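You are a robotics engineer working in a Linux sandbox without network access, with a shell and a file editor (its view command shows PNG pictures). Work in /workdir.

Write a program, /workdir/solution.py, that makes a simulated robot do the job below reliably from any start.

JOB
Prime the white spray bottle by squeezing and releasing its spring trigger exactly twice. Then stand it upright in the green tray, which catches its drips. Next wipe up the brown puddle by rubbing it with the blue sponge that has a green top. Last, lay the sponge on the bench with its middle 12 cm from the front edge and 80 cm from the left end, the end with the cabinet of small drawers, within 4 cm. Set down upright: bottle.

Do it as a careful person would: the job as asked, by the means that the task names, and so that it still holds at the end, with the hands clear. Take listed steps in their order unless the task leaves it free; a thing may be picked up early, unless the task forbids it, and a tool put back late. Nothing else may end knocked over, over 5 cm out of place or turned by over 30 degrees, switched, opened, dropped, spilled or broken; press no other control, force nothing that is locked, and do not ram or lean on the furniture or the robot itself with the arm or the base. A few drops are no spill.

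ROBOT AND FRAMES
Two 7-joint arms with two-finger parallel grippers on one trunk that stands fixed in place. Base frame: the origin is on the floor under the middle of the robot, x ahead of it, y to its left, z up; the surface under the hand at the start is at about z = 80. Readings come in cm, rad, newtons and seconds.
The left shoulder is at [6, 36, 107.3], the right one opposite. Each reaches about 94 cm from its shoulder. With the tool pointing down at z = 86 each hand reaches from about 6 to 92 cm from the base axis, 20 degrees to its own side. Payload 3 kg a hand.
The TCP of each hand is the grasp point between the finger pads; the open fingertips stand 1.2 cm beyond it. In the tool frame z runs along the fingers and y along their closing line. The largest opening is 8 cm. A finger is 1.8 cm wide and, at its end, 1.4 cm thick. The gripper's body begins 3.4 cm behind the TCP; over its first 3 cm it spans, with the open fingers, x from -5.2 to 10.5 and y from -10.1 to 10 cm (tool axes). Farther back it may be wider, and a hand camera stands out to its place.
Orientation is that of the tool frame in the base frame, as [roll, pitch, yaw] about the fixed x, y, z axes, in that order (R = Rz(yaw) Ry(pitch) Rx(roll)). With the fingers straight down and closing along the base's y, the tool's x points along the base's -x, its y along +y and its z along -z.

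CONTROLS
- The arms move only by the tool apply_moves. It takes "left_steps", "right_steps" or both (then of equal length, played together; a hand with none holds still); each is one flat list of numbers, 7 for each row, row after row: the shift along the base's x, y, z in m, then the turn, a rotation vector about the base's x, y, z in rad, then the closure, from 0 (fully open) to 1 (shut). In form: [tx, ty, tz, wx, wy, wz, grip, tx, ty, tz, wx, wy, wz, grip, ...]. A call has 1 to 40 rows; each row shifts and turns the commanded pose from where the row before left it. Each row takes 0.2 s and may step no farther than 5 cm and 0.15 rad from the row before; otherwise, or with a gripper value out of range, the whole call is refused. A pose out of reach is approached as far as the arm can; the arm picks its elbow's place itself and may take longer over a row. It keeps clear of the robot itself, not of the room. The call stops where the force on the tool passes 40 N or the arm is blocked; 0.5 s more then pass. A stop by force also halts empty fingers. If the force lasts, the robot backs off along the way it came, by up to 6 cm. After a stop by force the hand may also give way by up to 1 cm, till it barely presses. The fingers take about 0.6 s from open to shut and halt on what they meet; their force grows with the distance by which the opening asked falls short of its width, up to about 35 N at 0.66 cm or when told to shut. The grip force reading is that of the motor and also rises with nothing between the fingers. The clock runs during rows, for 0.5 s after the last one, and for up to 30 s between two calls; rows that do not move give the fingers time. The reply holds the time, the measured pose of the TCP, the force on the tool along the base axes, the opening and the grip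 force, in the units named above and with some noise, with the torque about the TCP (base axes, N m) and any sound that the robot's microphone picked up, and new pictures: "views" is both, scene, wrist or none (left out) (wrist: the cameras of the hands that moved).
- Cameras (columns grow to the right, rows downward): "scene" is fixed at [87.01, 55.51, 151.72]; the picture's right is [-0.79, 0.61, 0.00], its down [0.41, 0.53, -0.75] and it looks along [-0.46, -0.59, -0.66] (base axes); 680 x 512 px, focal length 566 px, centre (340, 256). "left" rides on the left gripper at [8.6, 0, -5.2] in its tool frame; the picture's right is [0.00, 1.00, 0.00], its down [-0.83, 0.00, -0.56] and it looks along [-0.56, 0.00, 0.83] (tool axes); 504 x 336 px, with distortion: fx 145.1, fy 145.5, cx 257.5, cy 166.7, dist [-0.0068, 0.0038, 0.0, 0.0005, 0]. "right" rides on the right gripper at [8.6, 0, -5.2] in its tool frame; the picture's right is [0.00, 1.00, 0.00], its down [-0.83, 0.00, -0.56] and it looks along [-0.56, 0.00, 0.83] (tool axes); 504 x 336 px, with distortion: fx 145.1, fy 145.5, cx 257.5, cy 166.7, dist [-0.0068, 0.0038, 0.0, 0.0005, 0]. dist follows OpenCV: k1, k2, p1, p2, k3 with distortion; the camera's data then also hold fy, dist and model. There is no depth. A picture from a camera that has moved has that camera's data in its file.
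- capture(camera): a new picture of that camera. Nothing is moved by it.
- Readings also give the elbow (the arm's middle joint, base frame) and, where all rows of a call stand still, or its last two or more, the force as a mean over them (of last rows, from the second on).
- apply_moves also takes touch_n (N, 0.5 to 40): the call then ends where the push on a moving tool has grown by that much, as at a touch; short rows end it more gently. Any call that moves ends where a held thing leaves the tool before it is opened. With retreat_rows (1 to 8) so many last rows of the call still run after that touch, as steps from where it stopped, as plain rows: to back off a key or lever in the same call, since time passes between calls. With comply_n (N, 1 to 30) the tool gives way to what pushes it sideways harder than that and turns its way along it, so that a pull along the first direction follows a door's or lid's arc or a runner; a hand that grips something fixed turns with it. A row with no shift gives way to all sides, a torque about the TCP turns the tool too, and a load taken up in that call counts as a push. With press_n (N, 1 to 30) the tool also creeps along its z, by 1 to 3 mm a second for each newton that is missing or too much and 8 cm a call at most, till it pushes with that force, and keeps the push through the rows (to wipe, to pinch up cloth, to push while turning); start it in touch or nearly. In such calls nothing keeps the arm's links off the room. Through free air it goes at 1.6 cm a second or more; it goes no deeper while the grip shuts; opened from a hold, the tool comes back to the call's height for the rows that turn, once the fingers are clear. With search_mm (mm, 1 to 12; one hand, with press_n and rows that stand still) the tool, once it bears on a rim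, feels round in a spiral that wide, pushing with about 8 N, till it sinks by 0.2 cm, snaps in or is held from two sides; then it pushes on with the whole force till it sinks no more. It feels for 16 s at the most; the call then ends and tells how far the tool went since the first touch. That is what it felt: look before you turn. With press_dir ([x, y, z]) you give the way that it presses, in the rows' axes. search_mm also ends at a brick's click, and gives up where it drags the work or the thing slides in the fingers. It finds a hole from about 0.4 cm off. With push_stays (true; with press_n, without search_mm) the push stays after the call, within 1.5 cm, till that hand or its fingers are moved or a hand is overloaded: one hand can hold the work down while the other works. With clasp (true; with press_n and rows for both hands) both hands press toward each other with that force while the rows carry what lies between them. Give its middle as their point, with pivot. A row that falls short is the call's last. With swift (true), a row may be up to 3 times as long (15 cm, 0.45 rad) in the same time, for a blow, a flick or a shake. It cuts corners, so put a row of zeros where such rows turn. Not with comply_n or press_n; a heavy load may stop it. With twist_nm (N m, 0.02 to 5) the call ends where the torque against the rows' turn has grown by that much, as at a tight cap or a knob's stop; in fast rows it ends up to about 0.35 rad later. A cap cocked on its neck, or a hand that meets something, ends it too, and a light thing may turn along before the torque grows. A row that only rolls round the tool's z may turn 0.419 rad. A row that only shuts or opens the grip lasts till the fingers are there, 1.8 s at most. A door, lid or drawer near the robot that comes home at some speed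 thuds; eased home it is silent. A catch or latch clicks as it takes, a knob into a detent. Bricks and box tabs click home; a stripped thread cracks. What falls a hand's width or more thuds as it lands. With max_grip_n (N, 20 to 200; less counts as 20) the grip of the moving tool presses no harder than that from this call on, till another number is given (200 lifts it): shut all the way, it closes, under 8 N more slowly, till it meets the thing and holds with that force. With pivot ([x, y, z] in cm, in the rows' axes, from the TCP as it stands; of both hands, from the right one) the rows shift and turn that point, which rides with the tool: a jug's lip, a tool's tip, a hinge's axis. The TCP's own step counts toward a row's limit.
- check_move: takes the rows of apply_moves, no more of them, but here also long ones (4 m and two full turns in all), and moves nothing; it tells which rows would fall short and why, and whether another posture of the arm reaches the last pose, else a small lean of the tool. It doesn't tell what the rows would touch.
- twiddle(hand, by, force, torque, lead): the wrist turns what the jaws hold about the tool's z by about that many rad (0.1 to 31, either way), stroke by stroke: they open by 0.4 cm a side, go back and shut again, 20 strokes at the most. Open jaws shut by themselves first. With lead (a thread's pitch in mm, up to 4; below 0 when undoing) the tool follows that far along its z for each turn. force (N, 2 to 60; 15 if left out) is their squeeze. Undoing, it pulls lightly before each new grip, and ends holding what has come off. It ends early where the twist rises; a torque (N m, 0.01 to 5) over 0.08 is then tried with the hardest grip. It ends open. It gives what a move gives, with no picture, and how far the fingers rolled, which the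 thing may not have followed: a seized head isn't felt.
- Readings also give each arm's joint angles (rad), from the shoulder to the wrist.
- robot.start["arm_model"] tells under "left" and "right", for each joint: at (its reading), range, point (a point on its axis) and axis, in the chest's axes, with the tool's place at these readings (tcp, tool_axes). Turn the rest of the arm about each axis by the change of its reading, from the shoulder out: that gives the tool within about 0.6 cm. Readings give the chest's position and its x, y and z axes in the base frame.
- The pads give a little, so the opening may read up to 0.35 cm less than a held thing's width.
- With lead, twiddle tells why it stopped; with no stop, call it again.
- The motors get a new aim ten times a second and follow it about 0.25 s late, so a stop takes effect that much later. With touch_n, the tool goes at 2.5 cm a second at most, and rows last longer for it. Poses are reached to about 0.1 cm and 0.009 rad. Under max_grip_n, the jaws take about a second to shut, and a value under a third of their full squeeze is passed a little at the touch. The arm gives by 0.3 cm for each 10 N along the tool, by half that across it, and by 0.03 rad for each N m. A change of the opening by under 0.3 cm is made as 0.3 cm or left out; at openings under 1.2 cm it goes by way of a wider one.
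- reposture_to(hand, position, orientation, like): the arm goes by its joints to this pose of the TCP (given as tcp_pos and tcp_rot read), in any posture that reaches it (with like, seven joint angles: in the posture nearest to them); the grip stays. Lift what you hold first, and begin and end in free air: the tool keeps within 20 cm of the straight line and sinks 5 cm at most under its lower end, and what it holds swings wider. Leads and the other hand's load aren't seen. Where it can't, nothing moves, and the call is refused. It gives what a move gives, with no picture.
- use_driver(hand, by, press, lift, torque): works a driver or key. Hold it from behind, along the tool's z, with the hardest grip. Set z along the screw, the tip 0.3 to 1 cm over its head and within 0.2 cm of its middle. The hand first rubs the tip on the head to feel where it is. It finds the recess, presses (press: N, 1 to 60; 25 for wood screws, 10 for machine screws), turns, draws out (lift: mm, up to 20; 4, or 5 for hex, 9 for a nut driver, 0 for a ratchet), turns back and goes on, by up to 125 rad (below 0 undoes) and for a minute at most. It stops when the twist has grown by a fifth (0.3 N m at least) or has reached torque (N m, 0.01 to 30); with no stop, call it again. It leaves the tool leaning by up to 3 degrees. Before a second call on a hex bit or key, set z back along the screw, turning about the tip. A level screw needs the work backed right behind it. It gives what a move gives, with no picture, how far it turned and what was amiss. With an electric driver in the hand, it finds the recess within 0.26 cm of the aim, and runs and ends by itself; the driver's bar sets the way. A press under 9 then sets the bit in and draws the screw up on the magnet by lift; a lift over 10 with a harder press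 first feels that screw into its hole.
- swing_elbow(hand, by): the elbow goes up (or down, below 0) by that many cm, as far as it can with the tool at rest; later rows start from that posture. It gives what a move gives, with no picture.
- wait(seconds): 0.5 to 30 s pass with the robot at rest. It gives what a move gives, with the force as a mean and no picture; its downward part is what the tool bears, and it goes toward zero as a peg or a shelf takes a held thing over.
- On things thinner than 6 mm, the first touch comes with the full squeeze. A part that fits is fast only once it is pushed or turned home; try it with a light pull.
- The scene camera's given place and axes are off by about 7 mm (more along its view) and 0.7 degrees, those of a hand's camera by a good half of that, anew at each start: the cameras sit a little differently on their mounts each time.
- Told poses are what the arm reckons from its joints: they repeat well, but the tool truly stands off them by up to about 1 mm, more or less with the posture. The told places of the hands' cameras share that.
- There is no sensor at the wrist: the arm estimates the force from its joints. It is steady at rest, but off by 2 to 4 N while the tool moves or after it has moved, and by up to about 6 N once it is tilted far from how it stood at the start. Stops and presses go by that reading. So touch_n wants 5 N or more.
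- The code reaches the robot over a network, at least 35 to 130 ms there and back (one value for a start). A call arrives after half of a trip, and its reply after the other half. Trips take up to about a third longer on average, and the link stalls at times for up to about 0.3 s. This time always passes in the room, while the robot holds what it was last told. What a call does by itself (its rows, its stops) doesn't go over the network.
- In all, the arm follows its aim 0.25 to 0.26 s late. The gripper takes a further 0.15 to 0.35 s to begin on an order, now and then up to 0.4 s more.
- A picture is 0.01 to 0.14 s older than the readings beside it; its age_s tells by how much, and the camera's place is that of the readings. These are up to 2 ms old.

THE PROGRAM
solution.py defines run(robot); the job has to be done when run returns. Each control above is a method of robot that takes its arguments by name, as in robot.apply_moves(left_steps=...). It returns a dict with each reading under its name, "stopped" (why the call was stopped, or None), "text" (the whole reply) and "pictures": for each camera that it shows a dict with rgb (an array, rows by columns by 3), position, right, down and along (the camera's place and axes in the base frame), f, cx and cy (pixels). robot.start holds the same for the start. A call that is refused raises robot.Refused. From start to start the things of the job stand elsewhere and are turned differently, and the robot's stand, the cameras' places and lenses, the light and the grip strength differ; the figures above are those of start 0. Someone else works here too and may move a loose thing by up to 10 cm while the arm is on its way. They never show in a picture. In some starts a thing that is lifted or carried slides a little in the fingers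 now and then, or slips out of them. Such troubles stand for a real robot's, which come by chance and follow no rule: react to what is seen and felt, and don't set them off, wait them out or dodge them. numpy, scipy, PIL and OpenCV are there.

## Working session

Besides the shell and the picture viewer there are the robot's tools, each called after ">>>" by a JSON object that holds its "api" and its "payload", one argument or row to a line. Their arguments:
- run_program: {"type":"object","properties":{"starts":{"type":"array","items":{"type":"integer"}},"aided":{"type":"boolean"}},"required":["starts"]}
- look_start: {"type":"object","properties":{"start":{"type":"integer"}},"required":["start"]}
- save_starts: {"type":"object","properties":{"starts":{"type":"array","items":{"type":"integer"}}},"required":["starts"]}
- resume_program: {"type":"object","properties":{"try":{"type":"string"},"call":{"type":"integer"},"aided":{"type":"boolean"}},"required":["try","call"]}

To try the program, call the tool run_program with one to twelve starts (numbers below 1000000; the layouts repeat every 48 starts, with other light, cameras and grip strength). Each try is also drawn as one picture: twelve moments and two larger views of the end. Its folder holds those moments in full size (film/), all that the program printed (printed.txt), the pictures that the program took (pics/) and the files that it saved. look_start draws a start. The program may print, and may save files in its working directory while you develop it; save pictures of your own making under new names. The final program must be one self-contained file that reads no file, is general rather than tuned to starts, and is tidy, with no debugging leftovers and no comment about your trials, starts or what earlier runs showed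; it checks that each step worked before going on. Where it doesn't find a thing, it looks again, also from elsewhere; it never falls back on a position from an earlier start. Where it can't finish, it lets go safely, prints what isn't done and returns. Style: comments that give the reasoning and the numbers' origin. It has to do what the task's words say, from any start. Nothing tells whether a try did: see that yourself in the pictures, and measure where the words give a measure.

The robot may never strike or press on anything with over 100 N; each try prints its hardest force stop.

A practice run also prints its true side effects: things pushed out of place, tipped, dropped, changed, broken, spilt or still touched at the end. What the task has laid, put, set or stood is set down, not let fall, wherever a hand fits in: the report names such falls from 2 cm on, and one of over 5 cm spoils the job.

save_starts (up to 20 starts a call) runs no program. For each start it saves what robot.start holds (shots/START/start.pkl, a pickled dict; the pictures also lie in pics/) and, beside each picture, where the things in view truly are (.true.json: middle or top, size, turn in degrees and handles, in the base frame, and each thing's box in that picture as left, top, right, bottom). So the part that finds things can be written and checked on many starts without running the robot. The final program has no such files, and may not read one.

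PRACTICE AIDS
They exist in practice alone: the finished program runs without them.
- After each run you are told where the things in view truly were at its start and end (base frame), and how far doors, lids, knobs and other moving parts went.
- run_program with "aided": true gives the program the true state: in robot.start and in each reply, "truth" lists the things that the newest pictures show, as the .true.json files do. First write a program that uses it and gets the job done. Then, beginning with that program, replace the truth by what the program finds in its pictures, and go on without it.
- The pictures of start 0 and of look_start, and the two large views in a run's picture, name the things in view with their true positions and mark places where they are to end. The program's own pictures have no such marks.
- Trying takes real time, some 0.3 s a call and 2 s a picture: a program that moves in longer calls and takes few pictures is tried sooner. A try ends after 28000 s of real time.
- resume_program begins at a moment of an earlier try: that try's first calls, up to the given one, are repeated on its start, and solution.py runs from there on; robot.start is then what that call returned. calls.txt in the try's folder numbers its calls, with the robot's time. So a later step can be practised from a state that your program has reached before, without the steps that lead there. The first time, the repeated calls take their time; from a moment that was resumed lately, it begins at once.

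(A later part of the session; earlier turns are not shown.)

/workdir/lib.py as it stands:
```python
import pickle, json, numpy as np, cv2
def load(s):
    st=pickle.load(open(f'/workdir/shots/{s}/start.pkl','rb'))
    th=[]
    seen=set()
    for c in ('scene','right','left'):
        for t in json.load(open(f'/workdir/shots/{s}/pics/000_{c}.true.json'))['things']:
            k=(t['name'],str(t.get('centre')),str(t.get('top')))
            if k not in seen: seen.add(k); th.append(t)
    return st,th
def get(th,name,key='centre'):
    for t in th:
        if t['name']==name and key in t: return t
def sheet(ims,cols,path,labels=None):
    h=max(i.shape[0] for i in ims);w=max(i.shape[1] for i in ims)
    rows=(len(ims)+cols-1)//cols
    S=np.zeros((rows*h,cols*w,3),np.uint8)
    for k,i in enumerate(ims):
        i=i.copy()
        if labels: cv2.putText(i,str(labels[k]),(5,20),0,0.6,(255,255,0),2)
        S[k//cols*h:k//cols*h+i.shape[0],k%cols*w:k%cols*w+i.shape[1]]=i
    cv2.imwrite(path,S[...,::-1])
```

View /workdir/v/wr.png

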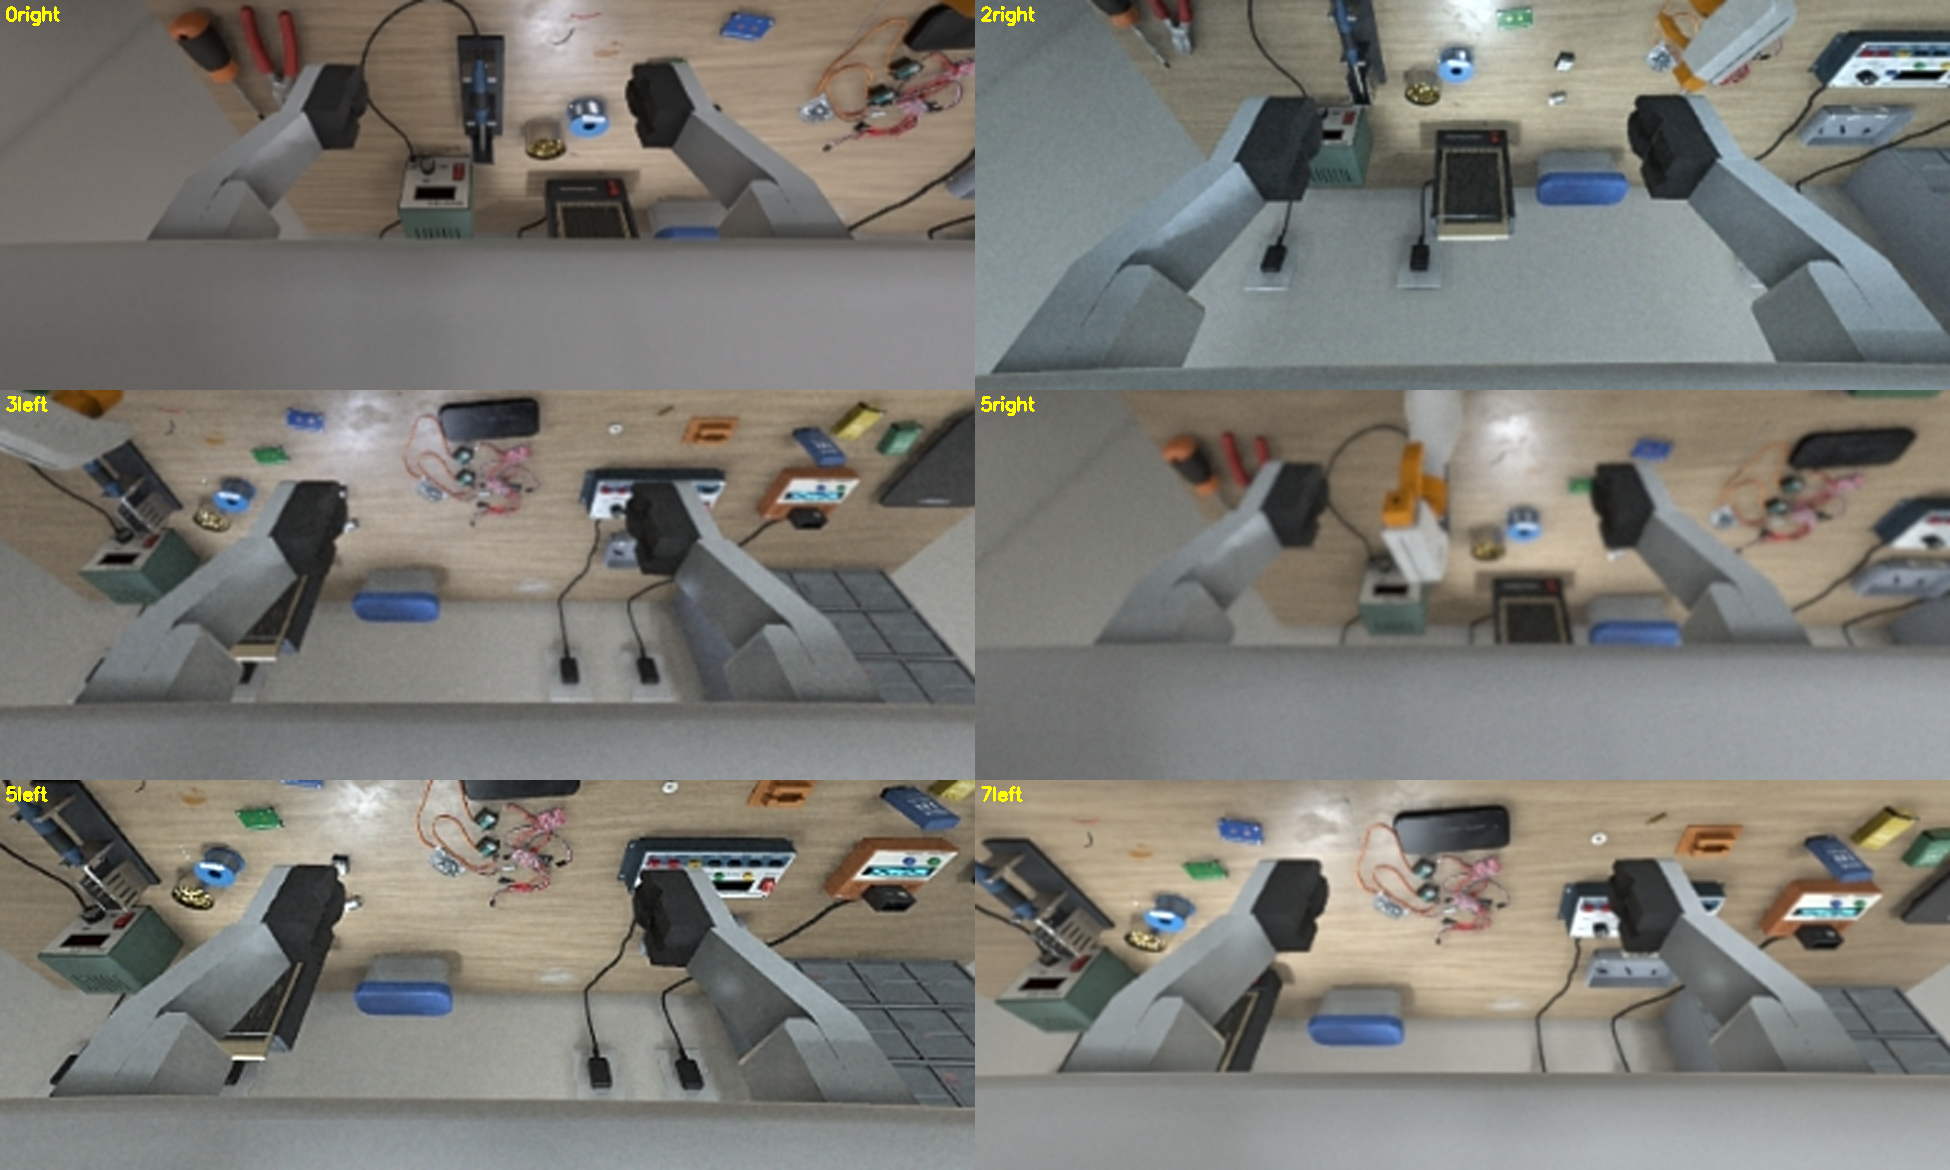

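```bash
cd /workdir; mkdir -p parts; cat > parts/xcore.py <<'E'
import numpy as np, cv2, pickle
from scipy.spatial.transform import Rotation
UP=np.array([0,0,1.0])
def rot(v): return Rotation.from_rotvec(v).as_matrix()
def rotvec(R): return Rotation.from_matrix(R).as_rotvec()
def heading(a): return np.array([np.cos(a),np.sin(a),0.0])
def frame(z,y):
    z=z/np.linalg.norm(z); y=y-z*(y@z); y=y/np.linalg.norm(y)
    return np.column_stack([np.cross(y,z),y,z])
class Chain:
    def __init__(s,model,chest):
        s.at=np.array(model['at']);s.lo,s.hi=np.array(model['range']).T
        s.pt=np.array(model['point'])+chest;s.ax=np.array(model['axis']);s.ax/=np.linalg.norm(s.ax,axis=1)[:,None]
        s.tcp=np.array(model['tcp'])+chest;s.R=Rotation.from_matrix(np.array(model['tool_axes']).T).as_matrix()
    def fk(s,q):
        R=np.eye(3);t=np.zeros(3);P=[];A=[]
        T=rot(s.ax*(q-s.at)[:,None])
        for p,a,r in zip(s.pt,s.ax,T):
            P.append(R@p+t);A.append(R@a);t=t+R@(p-r@p);R=R@r
        return R@s.tcp+t,R@s.R,np.array(P),np.array(A)
    def ik(s,p,R,q,it=60,m=0.1):
        q=np.array(q,float)
        for _ in range(it):
            p0,R0,P,A=s.fk(q)
            e=np.r_[(p-p0)/30,rotvec(R@R0.T)]
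            if np.abs(e).max()<2e-3: return q
            J=np.vstack([np.cross(A,p0-P).T/30,A.T])
            d=J.T@np.linalg.solve(J@J.T+0.003*np.eye(6),e)
            d*=min(1,0.5/np.abs(d).max())
            q=np.clip(q+d,s.lo+m,s.hi-m)
class X:
    def __init__(s,robot):
        s.r=robot;s.last=robot.start;s.grip={'left':0.,'right':0.};s.n=0
    def pose(s,h): return np.array(s.last[h+'_tcp_pos']),Rotation.from_euler('xyz',s.last[h+'_tcp_rot']).as_matrix()
    def log(s,h,tag=''):
        L=s.last;print(tag,'t',L['t'],L[h+'_tcp_pos'],L[h+'_tcp_rot'],'F',L[h+'_force'],'T',L[h+'_torque'],'w',L[h+'_gripper_width'],'g',L[h+'_grip_force'],'stop',L['stopped'],'q',L[h+'_joint angles'])
    def rows(s,h,rows,**k):
        s.last=s.r.apply_moves(**{h+'_steps':[float(x) for r in rows for x in r]},**k);return s.last
    def go(s,h,p=None,R=None,grip=None,step=3.,turn=0.12,hold=0,**k):
        p0,R0=s.pose(h)
        if grip is not None:s.grip[h]=grip
        d=np.zeros(3) if p is None else np.array(p)-p0;w=np.zeros(3) if R is None else rotvec(R@R0.T)
        n=int(max(1,np.ceil(np.linalg.norm(d)/step),np.ceil(np.linalg.norm(w)/turn)))
        rows=[[*(d/n/100),*(w/n),s.grip[h]]]*n+[[0]*6+[s.grip[h]]]*hold
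        for i in range(0,len(rows),40):
            s.rows(h,rows[i:i+40],**k)
            if s.last['stopped']:break
        return s.last
    def snap(s,c,tag):
        r=s.r.capture(camera=c);s.n+=1
        pickle.dump(r,open(f'{tag}.pkl','wb'));return r
def truth(r,name,key='centre'):
    T=r['truth']
    if isinstance(T,dict): T=T.get('things',T)
    for t in T:
        if t['name']==name and key in t:return t
E
cat > parts/e1.py <<'E'
def run(robot):
    x=X(robot);h='right'
    b=truth(robot.start,'bench cleaner bottle');print(b)
    a=np.radians(b['yaw']+180);u=heading(a);c=np.array(b['centre']);c[2]=97
    f=np.cross(UP,u)
    if f[0]<0:f=-f
    ph=np.radians(10)
    z=f*np.cos(ph)-UP*np.sin(ph)
    R=frame(z,np.cross(UP,f))
    g=c+u*0.8
    x.go(h,x.pose(h)[0]+[0,0,5]);x.log(h)
    x.go(h,g-f*18+UP*14,frame(-UP,np.cross(UP,f)));x.log(h)
    r=x.snap(h,'top');print(r['text'],r.keys())
    x.go(h,g-f*18+UP*3,R);x.log(h)
    x.snap(h,'s18')
    x.go(h,g-z*8,R);x.log(h)
    x.snap(h,'s8')
    x.go('left',c+u*-24+UP*8+f*0,frame(-UP*0.7+u*0.7,np.cross(UP,u)));x.log('left')
    x.go(h,g-z*3,R);x.log(h);x.snap(h,'s3')
    x.go(h,g,R,step=1,hold=2);x.log(h);x.snap(h,'s0');x.snap('left','l0')
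    for w in [7,6.5,6,5.5,5,4.5,4,3]:
        r=x.go(h,grip=1-w/8,hold=3,views='wrist');x.log(h,f'w{w}');print(truth(r,'bench cleaner bottle trigger'),truth(r,'bench cleaner bottle'))
        print([l for l in r['text'].split('\n') if not l.startswith(('left_','right_','chest','t:','truth'))])
    x.snap('left','l1');x.snap('scene','sc1')
    for w in [5,5.5,6,7,8]:
        r=x.go(h,grip=1-w/8,hold=3,views='wrist');x.log(h,f'w{w}');print(truth(r,'bench cleaner bottle trigger'),truth(r,'bench cleaner bottle'))
    x.go(h,g-z*10,R,step=1);x.log(h)
E
cat parts/xcore.py parts/e1.py > solution.py
```

```text
(no output)
```

>>> {"api": "run_program", "payload": {
  "starts": [20],
  "aided": true
}}

```text
start 20: the program ran to its end; ended at 41 s after 29 calls; force stops 0; side effects: sponge was laid on the spill, not wiped over it; picture: runs/004_start20/film.png
truly, at the start (base frame, cm): bench cleaner bottle trigger middle [75.9, -21.6, 98.0], turned to -0.0 degrees (shut 0.0, open 20.0); bench cleaner bottle middle [75.9, -18.6, 91.2], turned 90.0 degrees; passed parts tray top [67.4, -49.1, 80.3], turned 107.0 degrees; sponge middle [73.1, 21.4, 81.6]; workbench front strip top [67.5, 20.0, 80.0], turned -90.0 degrees; cable tie middle [86.6, 11.5, 80.2], turned 91.0 degrees; power bank middle [86.1, 23.7, 80.7], turned -85.0 degrees; servo lead middle [91.7, 13.7, 80.3]; splitter board middle [86.5, -2.5, 80.4], turned -102.0 degrees; number two micro servo middle [93.5, 19.8, 80.6], turned -39.0 degrees; big speed controller middle [93.5, 27.9, 80.5], turned -63.0 degrees
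truly, at the end (base frame, cm): bench cleaner bottle trigger middle [75.9, -21.6, 98.0], turned to -0.0 degrees (shut 0.0, open 20.0); bench cleaner bottle middle [75.9, -18.6, 91.2], turned 90.0 degrees; passed parts tray top [67.4, -49.1, 80.3], turned 107.0 degrees; sponge middle [73.1, 21.4, 81.6]; workbench front strip top [67.5, 20.0, 80.0], turned -90.0 degrees; wire offcut middle [85.0, -21.1, 80.1], turned -80.0 degrees; cable tie middle [86.6, 11.5, 80.2], turned 91.0 degrees; splitter board middle [86.5, -2.5, 80.4], turned -102.0 degrees; wire offcut middle [88.5, -23.1, 80.1], turned -30.0 degrees; servo lead middle [91.7, 13.7, 80.3]; power bank middle [86.1, 23.7, 80.7], turned -85.0 degrees; number two micro servo middle [93.5, 19.8, 80.6], turned -39.0 degrees; splitter board middle [94.0, -10.0, 80.4], turned -82.0 degrees; soldering iron middle [97.3, -33.0, 84.0], turned -90.0 degrees; servo lead middle [98.4, 15.8, 80.4]; passed parts tray middle [67.4, -49.1, 81.1], turned 107.0 degrees
truly, parts that move: bench cleaner bottle trigger turns from 0 (shut) to 20 (open) degrees: -0 at the start, -0 to -0 on the way, -0 at the end
3], 'now': -0.0, 'shut_open': [0.0, 20.0]} {'name': 'bench cleaner bottle', 'centre': [75.9, -18.6, 91.2], 'size': [9.9, 5.2, 22.5], 'yaw': 90.0, 'tilt': 0, 'foot_top_z': [80.0, 102.5]}
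w5.5 t 34.5 [67.49, -19.2, 98.79] [-3.128, 1.37, -3.136] F [1.1, 1.5, -0.5] T [0.14, -0.45, -0.1] w 5.5 g 0.0 stop None q [-1.374, -1.733, 1.689, 2.147, 2.857, 0.422, -1.129]
{'name': 'bench cleaner bottle trigger', 'centre': [75.9, -21.6, 98.0], 'handles': [[75.9, -22.3, 97.5]], 'moves': 'turns', 'axis': [1.0, 0.0, 0.0], 'pivot': [75.9, -21.2, 100.3], 'now': -0.0, 'shut_open': [0.0, 20.0]} {'name': 'bench cleaner bottle', 'centre': [75.9, -18.6, 91.2], 'size': [9.9, 5.2, 22.5], 'yaw': 90.0, 'tilt': 0, 'foot_top_z': [80.0, 102.5]}
w6 t 36.3 [67.49, -19.2, 98.79] [-3.128, 1.37, -3.136] F [1.2, 1.5, -0.6] T [0.14, -0.47, -0.1] w 6.0 g 0.1 stop None q [-1.374, -1.733, 1.689, 2.147, 2.857, 0.422, -1.129]
{'name': 'bench cleaner bottle trigger', 'centre': [75.9, -21.6, 98.0], 'handles': [[75.9, -22.3, 97.5]], 'moves': 'turns', 'axis': [1.0, 0.0, 0.0], 'pivot': [75.9, -21.2, 100.3], 'now': -0.0, 'shut_open': [0.0, 20.0]} {'name': 'bench cleaner bottle', 'centre': [75.9, -18.6, 91.2], 'size': [9.9, 5.2, 22.5], 'yaw': 90.0, 'tilt': 0, 'foot_top_z': [80.0, 102.5]}
w7 t 37.9 [67.49, -19.2, 98.79] [-3.128, 1.37, -3.136] F [1.2, 1.6, -0.7] T [0.15, -0.47, -0.1] w 7.0 g 0.0 stop None q [-1.374, -1.733, 1.689, 2.147, 2.857, 0.422, -1.129]
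{'name': 'bench cleaner bottle trigger', 'centre': [75.9, -21.6, 98.0], 'handles': [[75.9, -22.3, 97.5]], 'moves': 'turns', 'axis': [1.0, 0.0, 0.0], 'pivot': [75.9, -21.2, 100.3], 'now': -0.0, 'shut_open': [0.0, 20.0]} {'name': 'bench cleaner bottle', 'centre': [75.9, -18.6, 91.2], 'size': [9.9, 5.2, 22.5], 'yaw': 90.0, 'tilt': 0, 'foot_top_z': [80.0, 102.5]}
w8 t 39.6 [67.49, -19.2, 98.79] [-3.128, 1.37, -3.136] F [1.2, 1.5, -0.6] T [0.14, -0.46, -0.09] w 8.0 g 0.1 stop None q [-1.374, -1.733, 1.689, 2.147, 2.857, 0.422, -1.129]
{'name': 'bench cleaner bottle trigger', 'centre': [75.9, -21.6, 98.0], 'handles': [[75.9, -22.3, 97.5]], 'moves': 'turns', 'axis': [1.0, 0.0, 0.0], 'pivot': [75.9, -21.2, 100.3], 'now': -0.0, 'shut_open': [0.0, 20.0]} {'name': 'bench cleaner bottle', 'centre': [75.9, -18.6, 91.2], 'size': [9.9, 5.2, 22.5], 'yaw': 90.0, 'tilt': 0, 'foot_top_z': [80.0, 102.5]}
 t 40.6 [66.79, -19.26, 98.93] [-3.128, 1.37, -3.136] F [0.1, 1.3, 1.6] T [0.36, -0.17, -0.12] w 8.0 g 0.1 stop None q [-1.353, -1.73, 1.691, 2.171, 2.855, 0.426, -1.129]
```

```bash
cd /workdir; ls runs/004_start20 runs/004_start20/*/ | head -80 | tr '\n' ' '; grep -v "^{" runs/004_start20/printed.txt | cut -c1-260 | head -48; head -c 1500 runs/004_start20/calls.txt
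```

```text
runs/004_start20: calls.txt film film.png l0.pkl l1.pkl pics printed.txt s0.pkl s18.pkl s3.pkl s8.pkl sc1.pkl solution.py top.pkl  runs/004_start20/film/: 00_0s.png 01_5s.png 02_5s.png 03_11s.png 04_17s.png 05_23s.png 06_23s.png 07_29s.png 08_31s.png 09_36s.png 10_36s.png 11_41s.png  runs/004_start20/pics/: 000_left.json 000_left.png 000_right.json 000_right.png 000_scene.json 000_scene.png 004_right.json 004_right.png 006_right.json 006_right.png 009_right.json 009_right.png 012_right.json 012_right.png 015_right.json 015_right.png 016_left.json 016_left.png 017_right.json 017_right.png 018_right.json 018_right.png 019_right.json 019_right.png 021_right.json 021_right.png 022_right.json 022_right.png 023_right.json 023_right.png 024_right.json 024_right.png 026_right.json 026_right.png 027_left.json 027_left.png 028_scene.json 028_scene.png 029_right.json 029_right.png 030_right.json 030_right.png 031_right.json 031_right.png 033_right.json 033_right.png 034_right.json 034_right.png  t 1.0 [35.09, -66.24, 112.19] [3.14, 0.0, 3.141] F [0.1, -0.3, -0.4] T [0.06, 0.11, -0.04] w 8.0 g 0.1 stop None q [-0.791, -0.428, -0.012, 2.377, -0.005, 1.192, -0.801]
 t 5.2 [57.97, -19.38, 110.92] [-3.138, -0.004, 3.14] F [-0.1, -1.8, -0.4] T [0.15, 0.03, -0.05] w 8.0 g 0.1 stop None q [-0.452, -0.042, 0.752, 2.005, 0.03, 1.171, 0.29]
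taken dict_keys(['stopped', 'text', 'taken', 'truth', 'pictures'])
 t 10.0 [57.82, -19.34, 100.22] [-3.124, 1.391, -3.126] F [0.8, 1.4, 0.4] T [0.27, -0.32, -0.18] w 8.0 g 0.0 stop None q [-1.063, -1.724, 1.73, 2.442, 2.862, 0.419, -1.105]
 t 10.9 [57.82, -19.33, 100.22] [-3.114, 1.389, -3.115] F [1.2, 1.6, 0.6] T [0.23, -0.29, -0.18] w 8.0 g 0.1 stop None q [-1.063, -1.724, 1.73, 2.442, 2.861, 0.419, -1.107]
 t 14.5 [75.84, 5.35, 105.0] [3.135, 0.784, 1.565] F [-0.8, -1.7, -0.7] T [0.07, 0.05, 0.02] w 8.0 g 0.1 stop None q [-0.044, 0.648, 0.435, 1.398, 0.599, 0.983, -1.593]
 t 15.7 [62.85, -19.23, 99.53] [3.138, 1.379, 3.129] F [0.8, -0.8, 1.4] T [0.33, -0.23, 0.0] w 8.0 g 0.0 stop None q [-1.229, -1.726, 1.705, 2.292, 2.859, 0.424, -1.121]
 t 17.5 [67.49, -19.2, 98.79] [-3.128, 1.37, -3.136] F [1.2, 1.5, -0.5] T [0.14, -0.46, -0.11] w 8.0 g 0.1 stop None q [-1.374, -1.733, 1.689, 2.147, 2.857, 0.422, -1.129]
w7 t 19.4 [67.49, -19.2, 98.79] [-3.128, 1.37, -3.136] F [1.3, 1.4, -0.6] T [0.15, -0.47, -0.09] w 7.0 g 0.0 stop None q [-1.374, -1.733, 1.689, 2.147, 2.857, 0.422, -1.129]
["right joints allow a turn about the tool's z of: [3.142, -2.443]"]
w6.5 t 20.9 [67.49, -19.2, 98.79] [-3.128, 1.37, -3.136] F [1.2, 1.5, -0.5] T [0.15, -0.45, -0.09] w 6.5 g 0.0 stop None q [-1.374, -1.733, 1.689, 2.147, 2.857, 0.422, -1.129]
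["right joints allow a turn about the tool's z of: [3.142, -2.443]"]
w6 t 22.7 [67.49, -19.2, 98.79] [-3.128, 1.37, -3.136] F [1.2, 1.6, -0.6] T [0.14, -0.46, -0.1] w 6.0 g 0.1 stop None q [-1.374, -1.733, 1.689, 2.147, 2.857, 0.422, -1.129]
["right joints allow a turn about the tool's z of: [3.142, -2.443]"]
w5.5 t 24.3 [67.49, -19.2, 98.79] [-3.128, 1.37, -3.136] F [1.2, 1.6, -0.5] T [0.14, -0.46, -0.1] w 5.5 g 0.1 stop None q [-1.374, -1.733, 1.689, 2.147, 2.857, 0.422, -1.129]
["right joints allow a turn about the tool's z of: [3.142, -2.443]"]
w5 t 25.9 [67.49, -19.2, 98.79] [-3.128, 1.37, -3.136] F [1.1, 1.5, -0.6] T [0.14, -0.46, -0.09] w 5.0 g 0.0 stop None q [-1.374, -1.733, 1.689, 2.147, 2.857, 0.422, -1.129]
["right joints allow a turn about the tool's z of: [3.142, -2.443]"]
w4.5 t 27.6 [67.49, -19.2, 98.79] [-3.128, 1.37, -3.136] F [1.3, 1.7, -0.7] T [0.15, -0.47, -0.11] w 4.5 g 0.1 stop None q [-1.374, -1.733, 1.689, 2.147, 2.857, 0.422, -1.129]
["right joints allow a turn about the tool's z of: [3.142, -2.443]"]
w4 t 29.4 [67.49, -19.2, 98.79] [-3.128, 1.37, -3.136] F [1.1, 1.7, -0.6] T [0.15, -0.47, -0.11] w 4.0 g 0.1 stop None q [-1.374, -1.733, 1.689, 2.147, 2.857, 0.422, -1.129]
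["right joints allow a turn about the tool's z of: [3.142, -2.443]"]
w3 t 31.0 [67.49, -19.2, 98.79] [-3.128, 1.37, -3.136] F [1.2, 1.5, -0.7] T [0.14, -0.47, -0.09] w 3.0 g 0.0 stop None q [-1.374, -1.733, 1.689, 2.147, 2.857, 0.422, -1.129]
["right joints allow a turn about the tool's z of: [3.142, -2.443]"]
w5 t 33.0 [67.49, -19.2, 98.79] [-3.128, 1.37, -3.136] F [1.2, 1.6, -0.6] T [0.14, -0.47, -0.1] w 5.0 g 0.0 stop None q [-1.374, -1.733, 1.689, 2.147, 2.857, 0.422, -1.129]
w5.5 t 34.5 [67.49, -19.2, 98.79] [-3.128, 1.37, -3.136] F [1.1, 1.5, -0.5] T [0.14, -0.45, -0.1] w 5.5 g 0.0 stop None q [-1.374, -1.733, 1.689, 2.147, 2.857, 0.422, -1.129]
w6 t 36.3 [67.49, -19.2, 98.79] [-3.128, 1.37, -3.136] F [1.2, 1.5, -0.6] T [0.14, -0.47, -0.1] w 6.0 g 0.1 stop None q [-1.374, -1.733, 1.689, 2.147, 2.857, 0.422, -1.129]
w7 t 37.9 [67.49, -19.2, 98.79] [-3.128, 1.37, -3.136] F [1.2, 1.6, -0.7] T [0.15, -0.47, -0.1] w 7.0 g 0.0 stop None q [-1.374, -1.733, 1.689, 2.147, 2.857, 0.422, -1.129]
w8 t 39.6 [67.49, -19.2, 98.79] [-3.128, 1.37, -3.136] F [1.2, 1.5, -0.6] T [0.14, -0.46, -0.09] w 8.0 g 0.1 stop None q [-1.374, -1.733, 1.689, 2.147, 2.857, 0.422, -1.129]
 t 40.6 [66.79, -19.26, 98.93] [-3.128, 1.37, -3.136] F [0.1, 1.3, 1.6] T [0.36, -0.17, -0.12] w 8.0 g 0.1 stop None q [-1.353, -1.73, 1.691, 2.171, 2.855, 0.426, -1.129]
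1 1.0 s apply_moves
2 5.2 s apply_moves
3 5.2 s capture
4 10.0 s apply_moves
5 10.1 s capture
6 10.9 s apply_moves
7 10.9 s capture
8 14.5 s apply_moves
9 15.7 s apply_moves
10 15.7 s capture
11 17.5 s apply_moves
12 17.5 s capture
13 17.6 s capture
14 19.4 s apply_moves
15 20.9 s apply_moves
16 22.7 s apply_moves
17 24.3 s apply_moves
18 25.9 s apply_moves
19 27.6 s apply_moves
20 29.4 s apply_moves
21 31.0 s apply_moves
22 31.1 s capture
23 31.2 s capture
24 33.0 s apply_moves
25 34.5 s apply_moves
26 36.3 s apply_moves
27 37.9 s apply_moves
28 39.6 s apply_moves
29 40.6 s apply_moves
```

View /workdir/runs/004_start20/film.png

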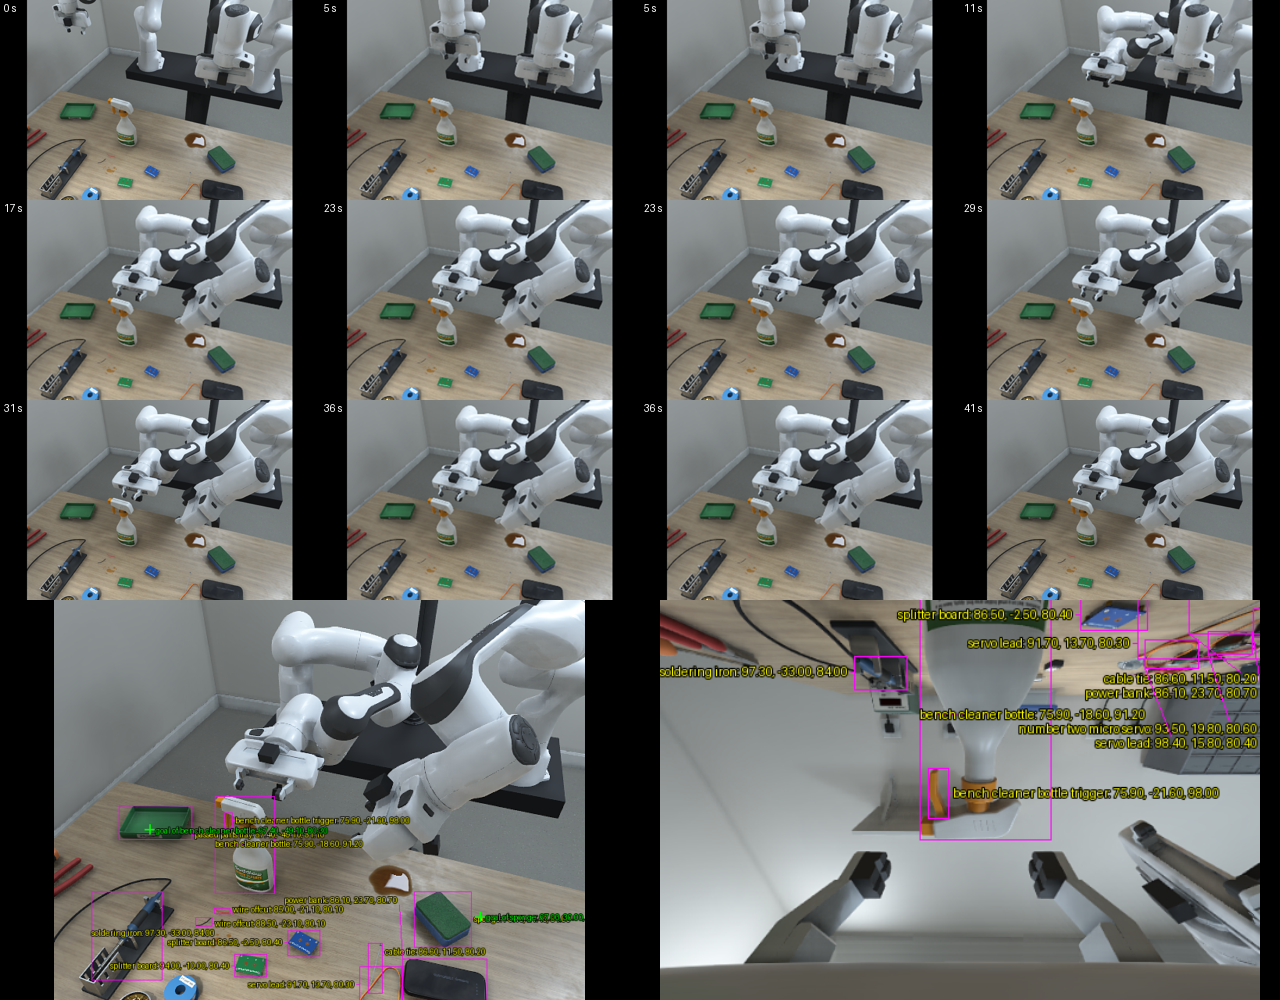

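```bash
cd /workdir; cat > study.py <<'E'
from lib import *
exec(open('parts/xcore.py').read())
st,th=load(0)
ch=Chain(st['arm_model']['right'],np.array(st['chest position']))
rng=np.random.default_rng(0)
def best(p,R):
    out=None
    for k in range(14):
        q=np.array([rng.uniform(-1,1),rng.uniform(-.3,1),rng.uniform(-1,1),rng.uniform(1,2.4),rng.uniform(-2,2),rng.uniform(0,2),rng.uniform(-3,1.5)])
        q=ch.ik(p,R,q,it=40)
        if q is None: continue
        P=ch.fk(q)[2]
        if P[3][2]<110: continue
        m=np.minimum(q-ch.lo,ch.hi-q);m[3]=min(m[3],q[3]-0.47)
        if out is None or m.min()>out[0]: out=(m.min(),q)
    return out
for ph in (0,15):
  for flip in (1,-1):
    print('pitch',ph,'camera','below' if flip>0 else 'above', list(range(-120,151,30)))
    for pos in [(55,-30),(55,0),(68,-30),(68,-10),(68,10),(82,-25),(82,0)]:
        o=[]
        for az in range(-120,151,30):
            f=heading(np.radians(az));z=f*np.cos(np.radians(ph))-UP*np.sin(np.radians(ph))
            b=best(np.array([*pos,97]),frame(z,flip*np.cross(UP,f)))
            o.append('  - ' if b is None else f'{b[0]:.2f}')
        print(f'{str(pos):12}',' '.join(o))
E
time python3 study.py
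```

```text
pitch 0 camera below [-120, -90, -60, -30, 0, 30, 60, 90, 120, 150]
(55, -30)    0.24 0.14   -    -    -  0.29 0.50 0.85 1.09 0.82
(55, 0)        -    -  0.17   -  0.32   -  0.42 0.86 1.09 0.76
(68, -30)      -    -    -  0.21   -  0.46 0.92 1.05 0.64   - 
(68, -10)      -    -    -    -    -    -  0.77 1.09 0.76   - 
(68, 10)       -    -    -    -    -    -  0.49 0.95 0.46   - 
(82, -25)      -    -  0.10   -    -  0.47 0.96 0.54   -    - 
(82, 0)        -    -    -    -    -    -  0.82 0.45   -    - 
pitch 0 camera above [-120, -90, -60, -30, 0, 30, 60, 90, 120, 150]
(55, -30)    0.97 1.04 0.65 0.42   -  0.32 0.50 0.85 1.09 0.81
(55, 0)        -  0.39 0.95 0.99 0.64   -  0.45 0.86 1.09 0.76
(68, -30)      -  0.94 1.03 0.75   -  0.40 0.91 1.05 0.64   - 
(68, -10)      -    -  0.94 1.01 0.32   -  0.82 1.09 0.76   - 
(68, 10)       -    -    -  0.83 0.78   -  0.44 0.95 0.45   - 
(82, -25)      -    -  0.82 0.93 0.10 0.51 0.92 0.55   -    - 
(82, 0)        -    -    -  0.68 0.68   -  0.77 0.46   -    - 
pitch 15 camera below [-120, -90, -60, -30, 0, 30, 60, 90, 120, 150]
(55, -30)    0.24 0.10 0.21 0.21   -  0.35 0.49 0.80 1.12 1.00
(55, 0)        -  0.17   -  0.27 0.26   -  0.44 0.85 1.19 0.86
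(68, -30)      -  0.10 0.10 0.10   -  0.47 0.91 1.16 0.77   - 
(68, -10)      -  0.12 0.36 0.17 0.10   -  0.96 1.18 0.85   - 
(68, 10)       -    -    -  0.38   -    -  0.63 1.01 0.54   - 
(82, -25)      -    -  0.11 0.10   -  0.55 1.04 0.63   -    - 
(82, 0)        -    -    -  0.38 0.34   -  0.89 0.50   -    - 
pitch 15 camera above [-120, -90, -60, -30, 0, 30, 60, 90, 120, 150]
(55, -30)    1.12 1.00 0.62 0.39   -  0.36 0.49 0.80 1.15 1.00
(55, 0)        -  0.59 1.05 0.97 0.76   -  0.45 0.85 1.19 0.87
(68, -30)    0.47 1.05 1.01 0.81   -  0.47 0.91 1.16 0.77   - 
(68, -10)      -  0.43 1.04 1.07 0.45   -  0.92 1.18 0.85   - 
(68, 10)       -    -    -  0.91 0.94   -  0.61 1.02 0.53   - 
(82, -25)      -    -  0.89 1.05   -  0.54 1.00 0.63   -    - 
(82, 0)        -    -    -  0.69 0.84   -  0.88 0.50   -    - 
real	0m35.609s
user	0m35.493s
sys	0m0.108s
```

```bash
cd /workdir; python3 -c "
from lib import *
ims=[pickle.load(open(f'runs/004_start20/{n}.pkl','rb'))['pictures'] for n in ('top','s18','s0','l0')]
ims=[cv2.resize(list(i.values())[0]['rgb'],None,fx=1.8,fy=1.8,interpolation=cv2.INTER_CUBIC) for i in ims]
sheet(ims,2,'v/a.png')
print(pickle.load(open(f'runs/004_start20/s0.pkl','rb'))['text'][:600])
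"
```

```text
taken
```

View /workdir/v/a.png

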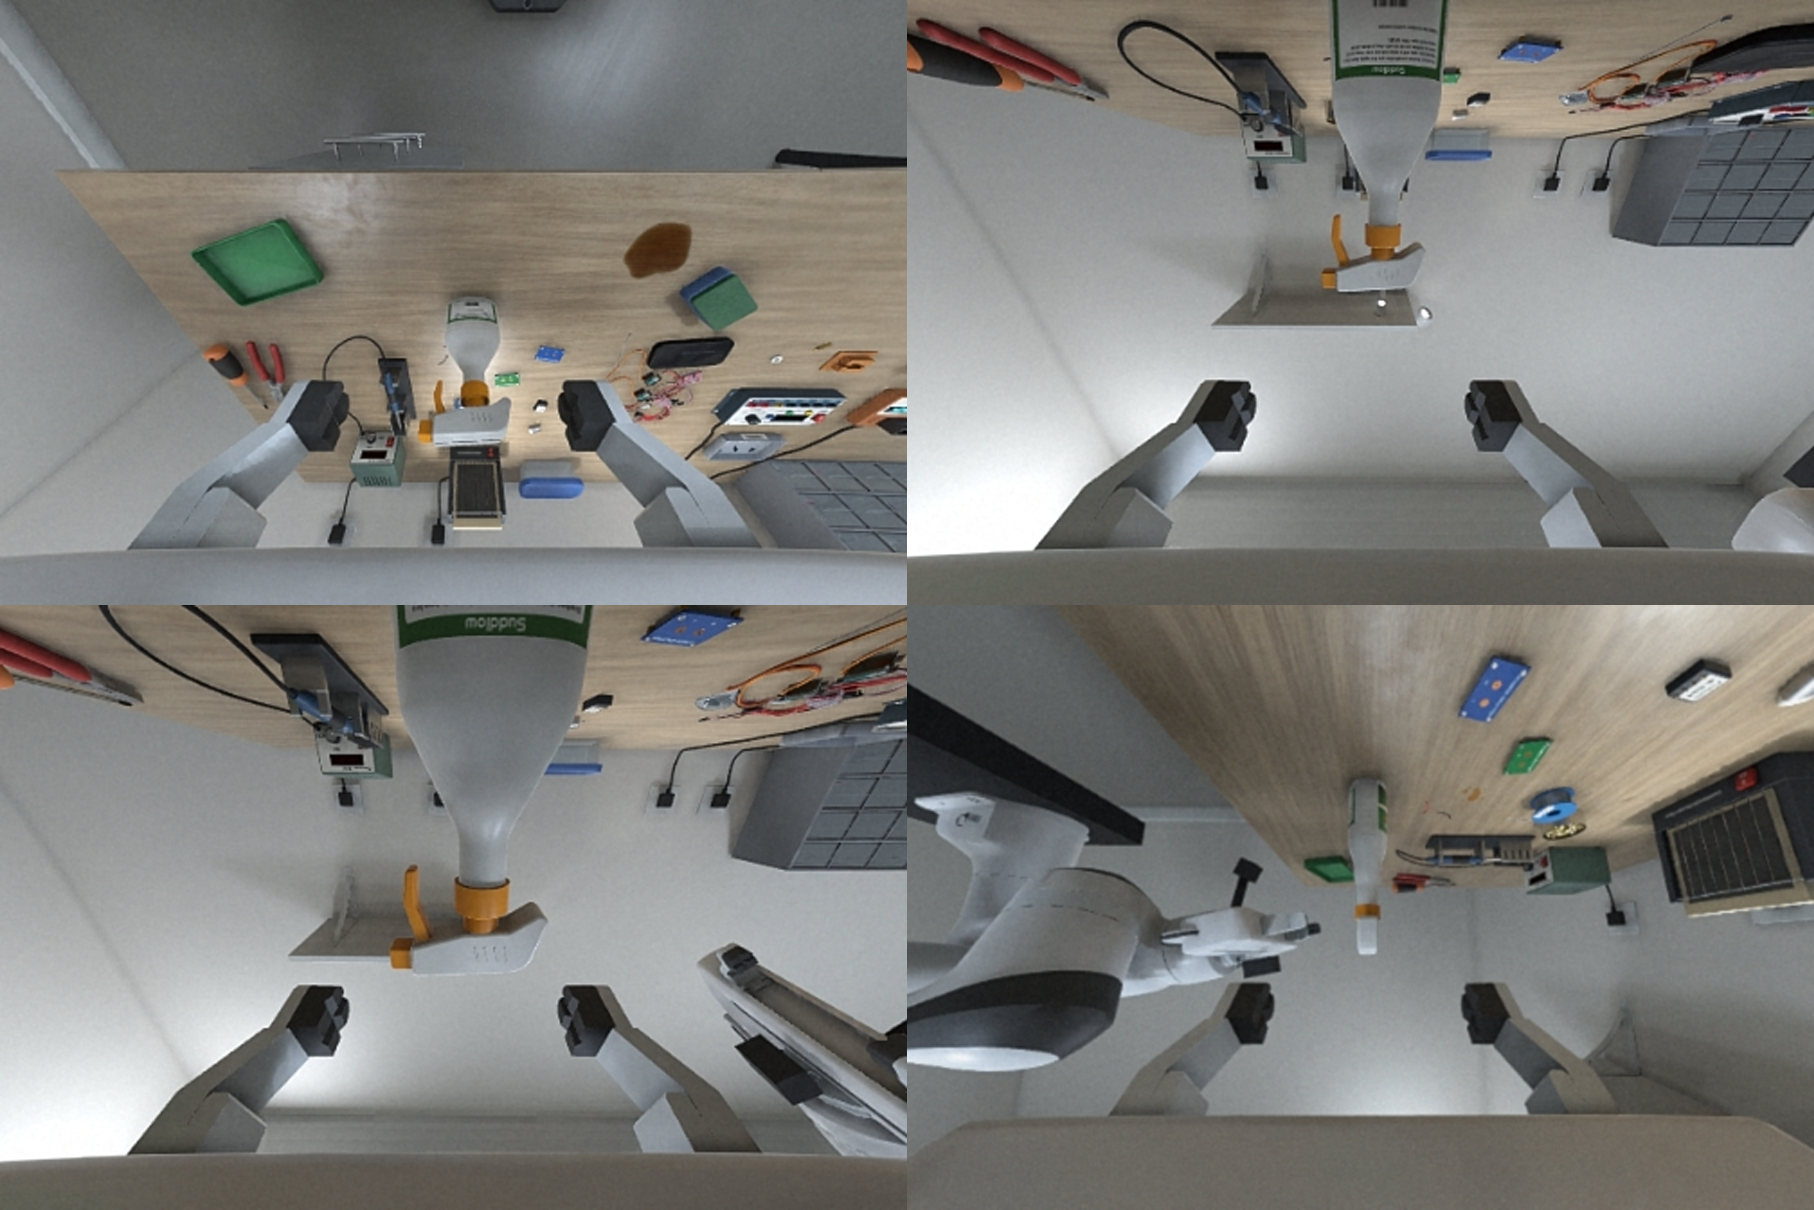

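```bash
cd /workdir; cat > parts/e2.py <<'E'
def best(ch,p,R):
    out=None;rng=np.random.default_rng(0)
    for k in range(20):
        q=np.array([rng.uniform(-1,1),rng.uniform(-.3,1),rng.uniform(-1,1),rng.uniform(1,2.4),rng.uniform(-2,2),rng.uniform(0,2),rng.uniform(-3,1.5)])
        q=ch.ik(p,R,q,it=40)
        if q is None: continue
        P=ch.fk(q)[2]
        if P[3][2]<115: continue
        m=np.minimum(q-ch.lo,ch.hi-q);m[3]=min(m[3],q[3]-0.47)
        if out is None or m.min()>out[0]: out=(m.min(),q)
    return out
def st(r):
    g=truth(r,'bench cleaner bottle trigger');b=truth(r,'bench cleaner bottle')
    print('   trig',g and g['now'],b and (b['centre'],b['yaw'],b['tilt']),[l for l in r['text'].split('\n') if not l.startswith(('left_','right_','chest','t:','truth','right j'))])
def run(robot):
    x=X(robot);h='right'
    ch=Chain(robot.start['arm_model'][h],np.array(robot.start['chest position']))
    b=truth(robot.start,'bench cleaner bottle')
    a=np.radians(b['yaw']+180);u=heading(a);c=np.array(b['centre']);c[2]=97
    f=np.cross(UP,u)
    if f[1]<0:f=-f
    ph=np.radians(10)
    z=f*np.cos(ph)-UP*np.sin(ph)
    R=frame(z,np.cross(UP,f))
    g=c+u*0.8
    m,q=best(ch,g,R);print(m,q.round(2))
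    hi=g-f*14+UP*20
    q=ch.ik(hi,R,q);print(q.round(2))
    x.go(h,x.pose(h)[0]+[0,0,12]);x.log(h)
    x.last=robot.reposture_to(hand=h,position=list(hi),orientation=list(Rotation.from_matrix(R).as_euler('xyz')),like=list(q));x.log(h);st(x.last)
    d=(g-z*14-hi)/100
    r=robot.check_move(right_steps=[*d,0,0,0,0,*(z*.14),0,0,0,0]);print(r)
    x.go(h,g-z*14,R);x.log(h);x.snap(h,'s14')
    x.go(h,g-z*8,R);x.log(h);x.snap(h,'s8')
    x.go(h,g-z*4,R);x.log(h);x.snap(h,'s4')
    x.go(h,g,R,step=1,hold=2);x.log(h);x.snap(h,'s0');x.snap('left','l0');print(g)
    for w in [7,6.5,6,5.5,5,4.5,4,3]:
        r=x.go(h,grip=1-w/8,hold=3,views='wrist');x.log(h,f'w{w}');st(r)
    x.snap('left','l1');x.snap('scene','sc1');x.snap(h,'sq')
    for w in [5,5.5,6,7,8]:
        r=x.go(h,grip=1-w/8,hold=3,views='wrist');x.log(h,f'w{w}');st(r)
    x.go(h,g-z*10,R,step=1);x.log(h)
    print('\n'*3+' '*1500)
E
cat parts/xcore.py parts/e2.py > solution.py
```

```text
(no output)
```

>>> {"api": "run_program", "payload": {
  "starts": [0],
  "aided": true
}}

```text
start 0: the program ran to its end; ended at 36 s after 29 calls; force stops 0; side effects: sponge was laid on the spill, not wiped over it; picture: runs/005_start0/film.png
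truly, at the start (base frame, cm): bench cleaner bottle trigger middle [58.4, -15.8, 98.0], turned to -0.0 degrees (shut 0.0, open 20.0); bench cleaner bottle middle [55.3, -16.3, 91.2], turned -171.0 degrees; passed parts tray top [58.5, -33.8, 80.3], turned 155.0 degrees; sponge middle [68.5, 19.7, 81.6]; workbench front strip top [62.5, 20.0, 80.0], turned -90.0 degrees; passed parts tray middle [58.5, -33.8, 81.1], turned 155.0 degrees; soldering iron middle [92.3, -33.0, 84.0], turned -90.0 degrees; iron cord middle [89.1, -43.2, 80.8]; iron stand middle [93.0, -33.0, 82.5], turned -90.0 degrees; power bank middle [81.1, 23.7, 80.7], turned -85.0 degrees; cable tie middle [81.6, 11.5, 80.2], turned 91.0 degrees; splitter board middle [89.0, -10.0, 80.4], turned -82.0 degrees; splitter board middle [81.5, -2.5, 80.4], turned -102.0 degrees; pliers middle [86.9, -58.8, 80.8], turned -10.0 degrees
truly, at the end (base frame, cm): bench cleaner bottle trigger middle [58.4, -15.8, 98.0], turned to -0.0 degrees (shut 0.0, open 20.0); bench cleaner bottle middle [55.3, -16.1, 91.2], turned -175.0 degrees; passed parts tray top [58.5, -33.8, 80.3], turned 155.0 degrees; sponge middle [68.5, 19.7, 81.6]; workbench front strip top [62.5, 20.0, 80.0], turned -90.0 degrees; passed parts tray middle [58.5, -33.8, 81.1], turned 155.0 degrees; soldering iron middle [92.3, -33.0, 84.0], turned -90.0 degrees; splitter board middle [81.5, -2.5, 80.4], turned -102.0 degrees; splitter board middle [89.0, -10.0, 80.4], turned -82.0 degrees; iron cord middle [89.1, -43.2, 80.8]; power bank middle [81.1, 23.7, 80.7], turned -85.0 degrees; iron stand middle [93.0, -33.0, 82.5], turned -90.0 degrees; cable tie middle [81.6, 11.5, 80.2], turned 91.0 degrees; solder reel middle [96.7, -18.9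, 81.2], turned -100.0 degrees
truly, parts that move: bench cleaner bottle trigger turns from 0 (shut) to 20 (open) degrees: -0 at the start, -0 to 20 on the way, -0 at the end
 0.6] T [0.11, 0.11, 0.01] w 5.34 g 27.0 stop None q [0.829, 0.553, -0.909, 2.15, 1.593, 1.866, -2.55]
   trig 20.0 ([55.8, -16.1, 91.2], -176.0, 0) ['heard: click']
w6 t 29.9 [56.09, -16.24, 96.88] [3.103, 1.398, -1.452] F [1.3, 0.6, -0.3] T [0.17, 0.09, -0.04] w 5.93 g 9.6 stop None q [0.826, 0.555, -0.908, 2.147, 1.592, 1.866, -2.55]
   trig 8.0 ([55.6, -16.1, 91.2], -175.0, 0) []
w7 t 31.6 [56.09, -16.24, 96.89] [3.105, 1.398, -1.452] F [0.6, 1.0, -0.1] T [0.16, -0.07, -0.1] w 7.04 g 0.0 stop None q [0.826, 0.555, -0.906, 2.147, 1.592, 1.866, -2.55]
   trig -0.0 ([55.3, -16.1, 91.2], -175.0, 0) []
w8 t 33.5 [56.09, -16.24, 96.89] [3.105, 1.398, -1.452] F [0.6, 1.1, 0.0] T [0.15, -0.07, -0.1] w 8.0 g 0.0 stop None q [0.826, 0.555, -0.906, 2.147, 1.592, 1.866, -2.55]
   trig -0.0 ([55.3, -16.1, 91.2], -175.0, 0) []
 t 36.1 [57.55, -25.9, 98.69] [-3.11, 1.396, -1.384] F [1.8, 0.5, 0.2] T [0.12, -0.09, 0.06] w 8.0 g 0.1 stop None q [0.646, 0.602, -0.951, 2.051, 1.47, 2.021, -2.58]
```

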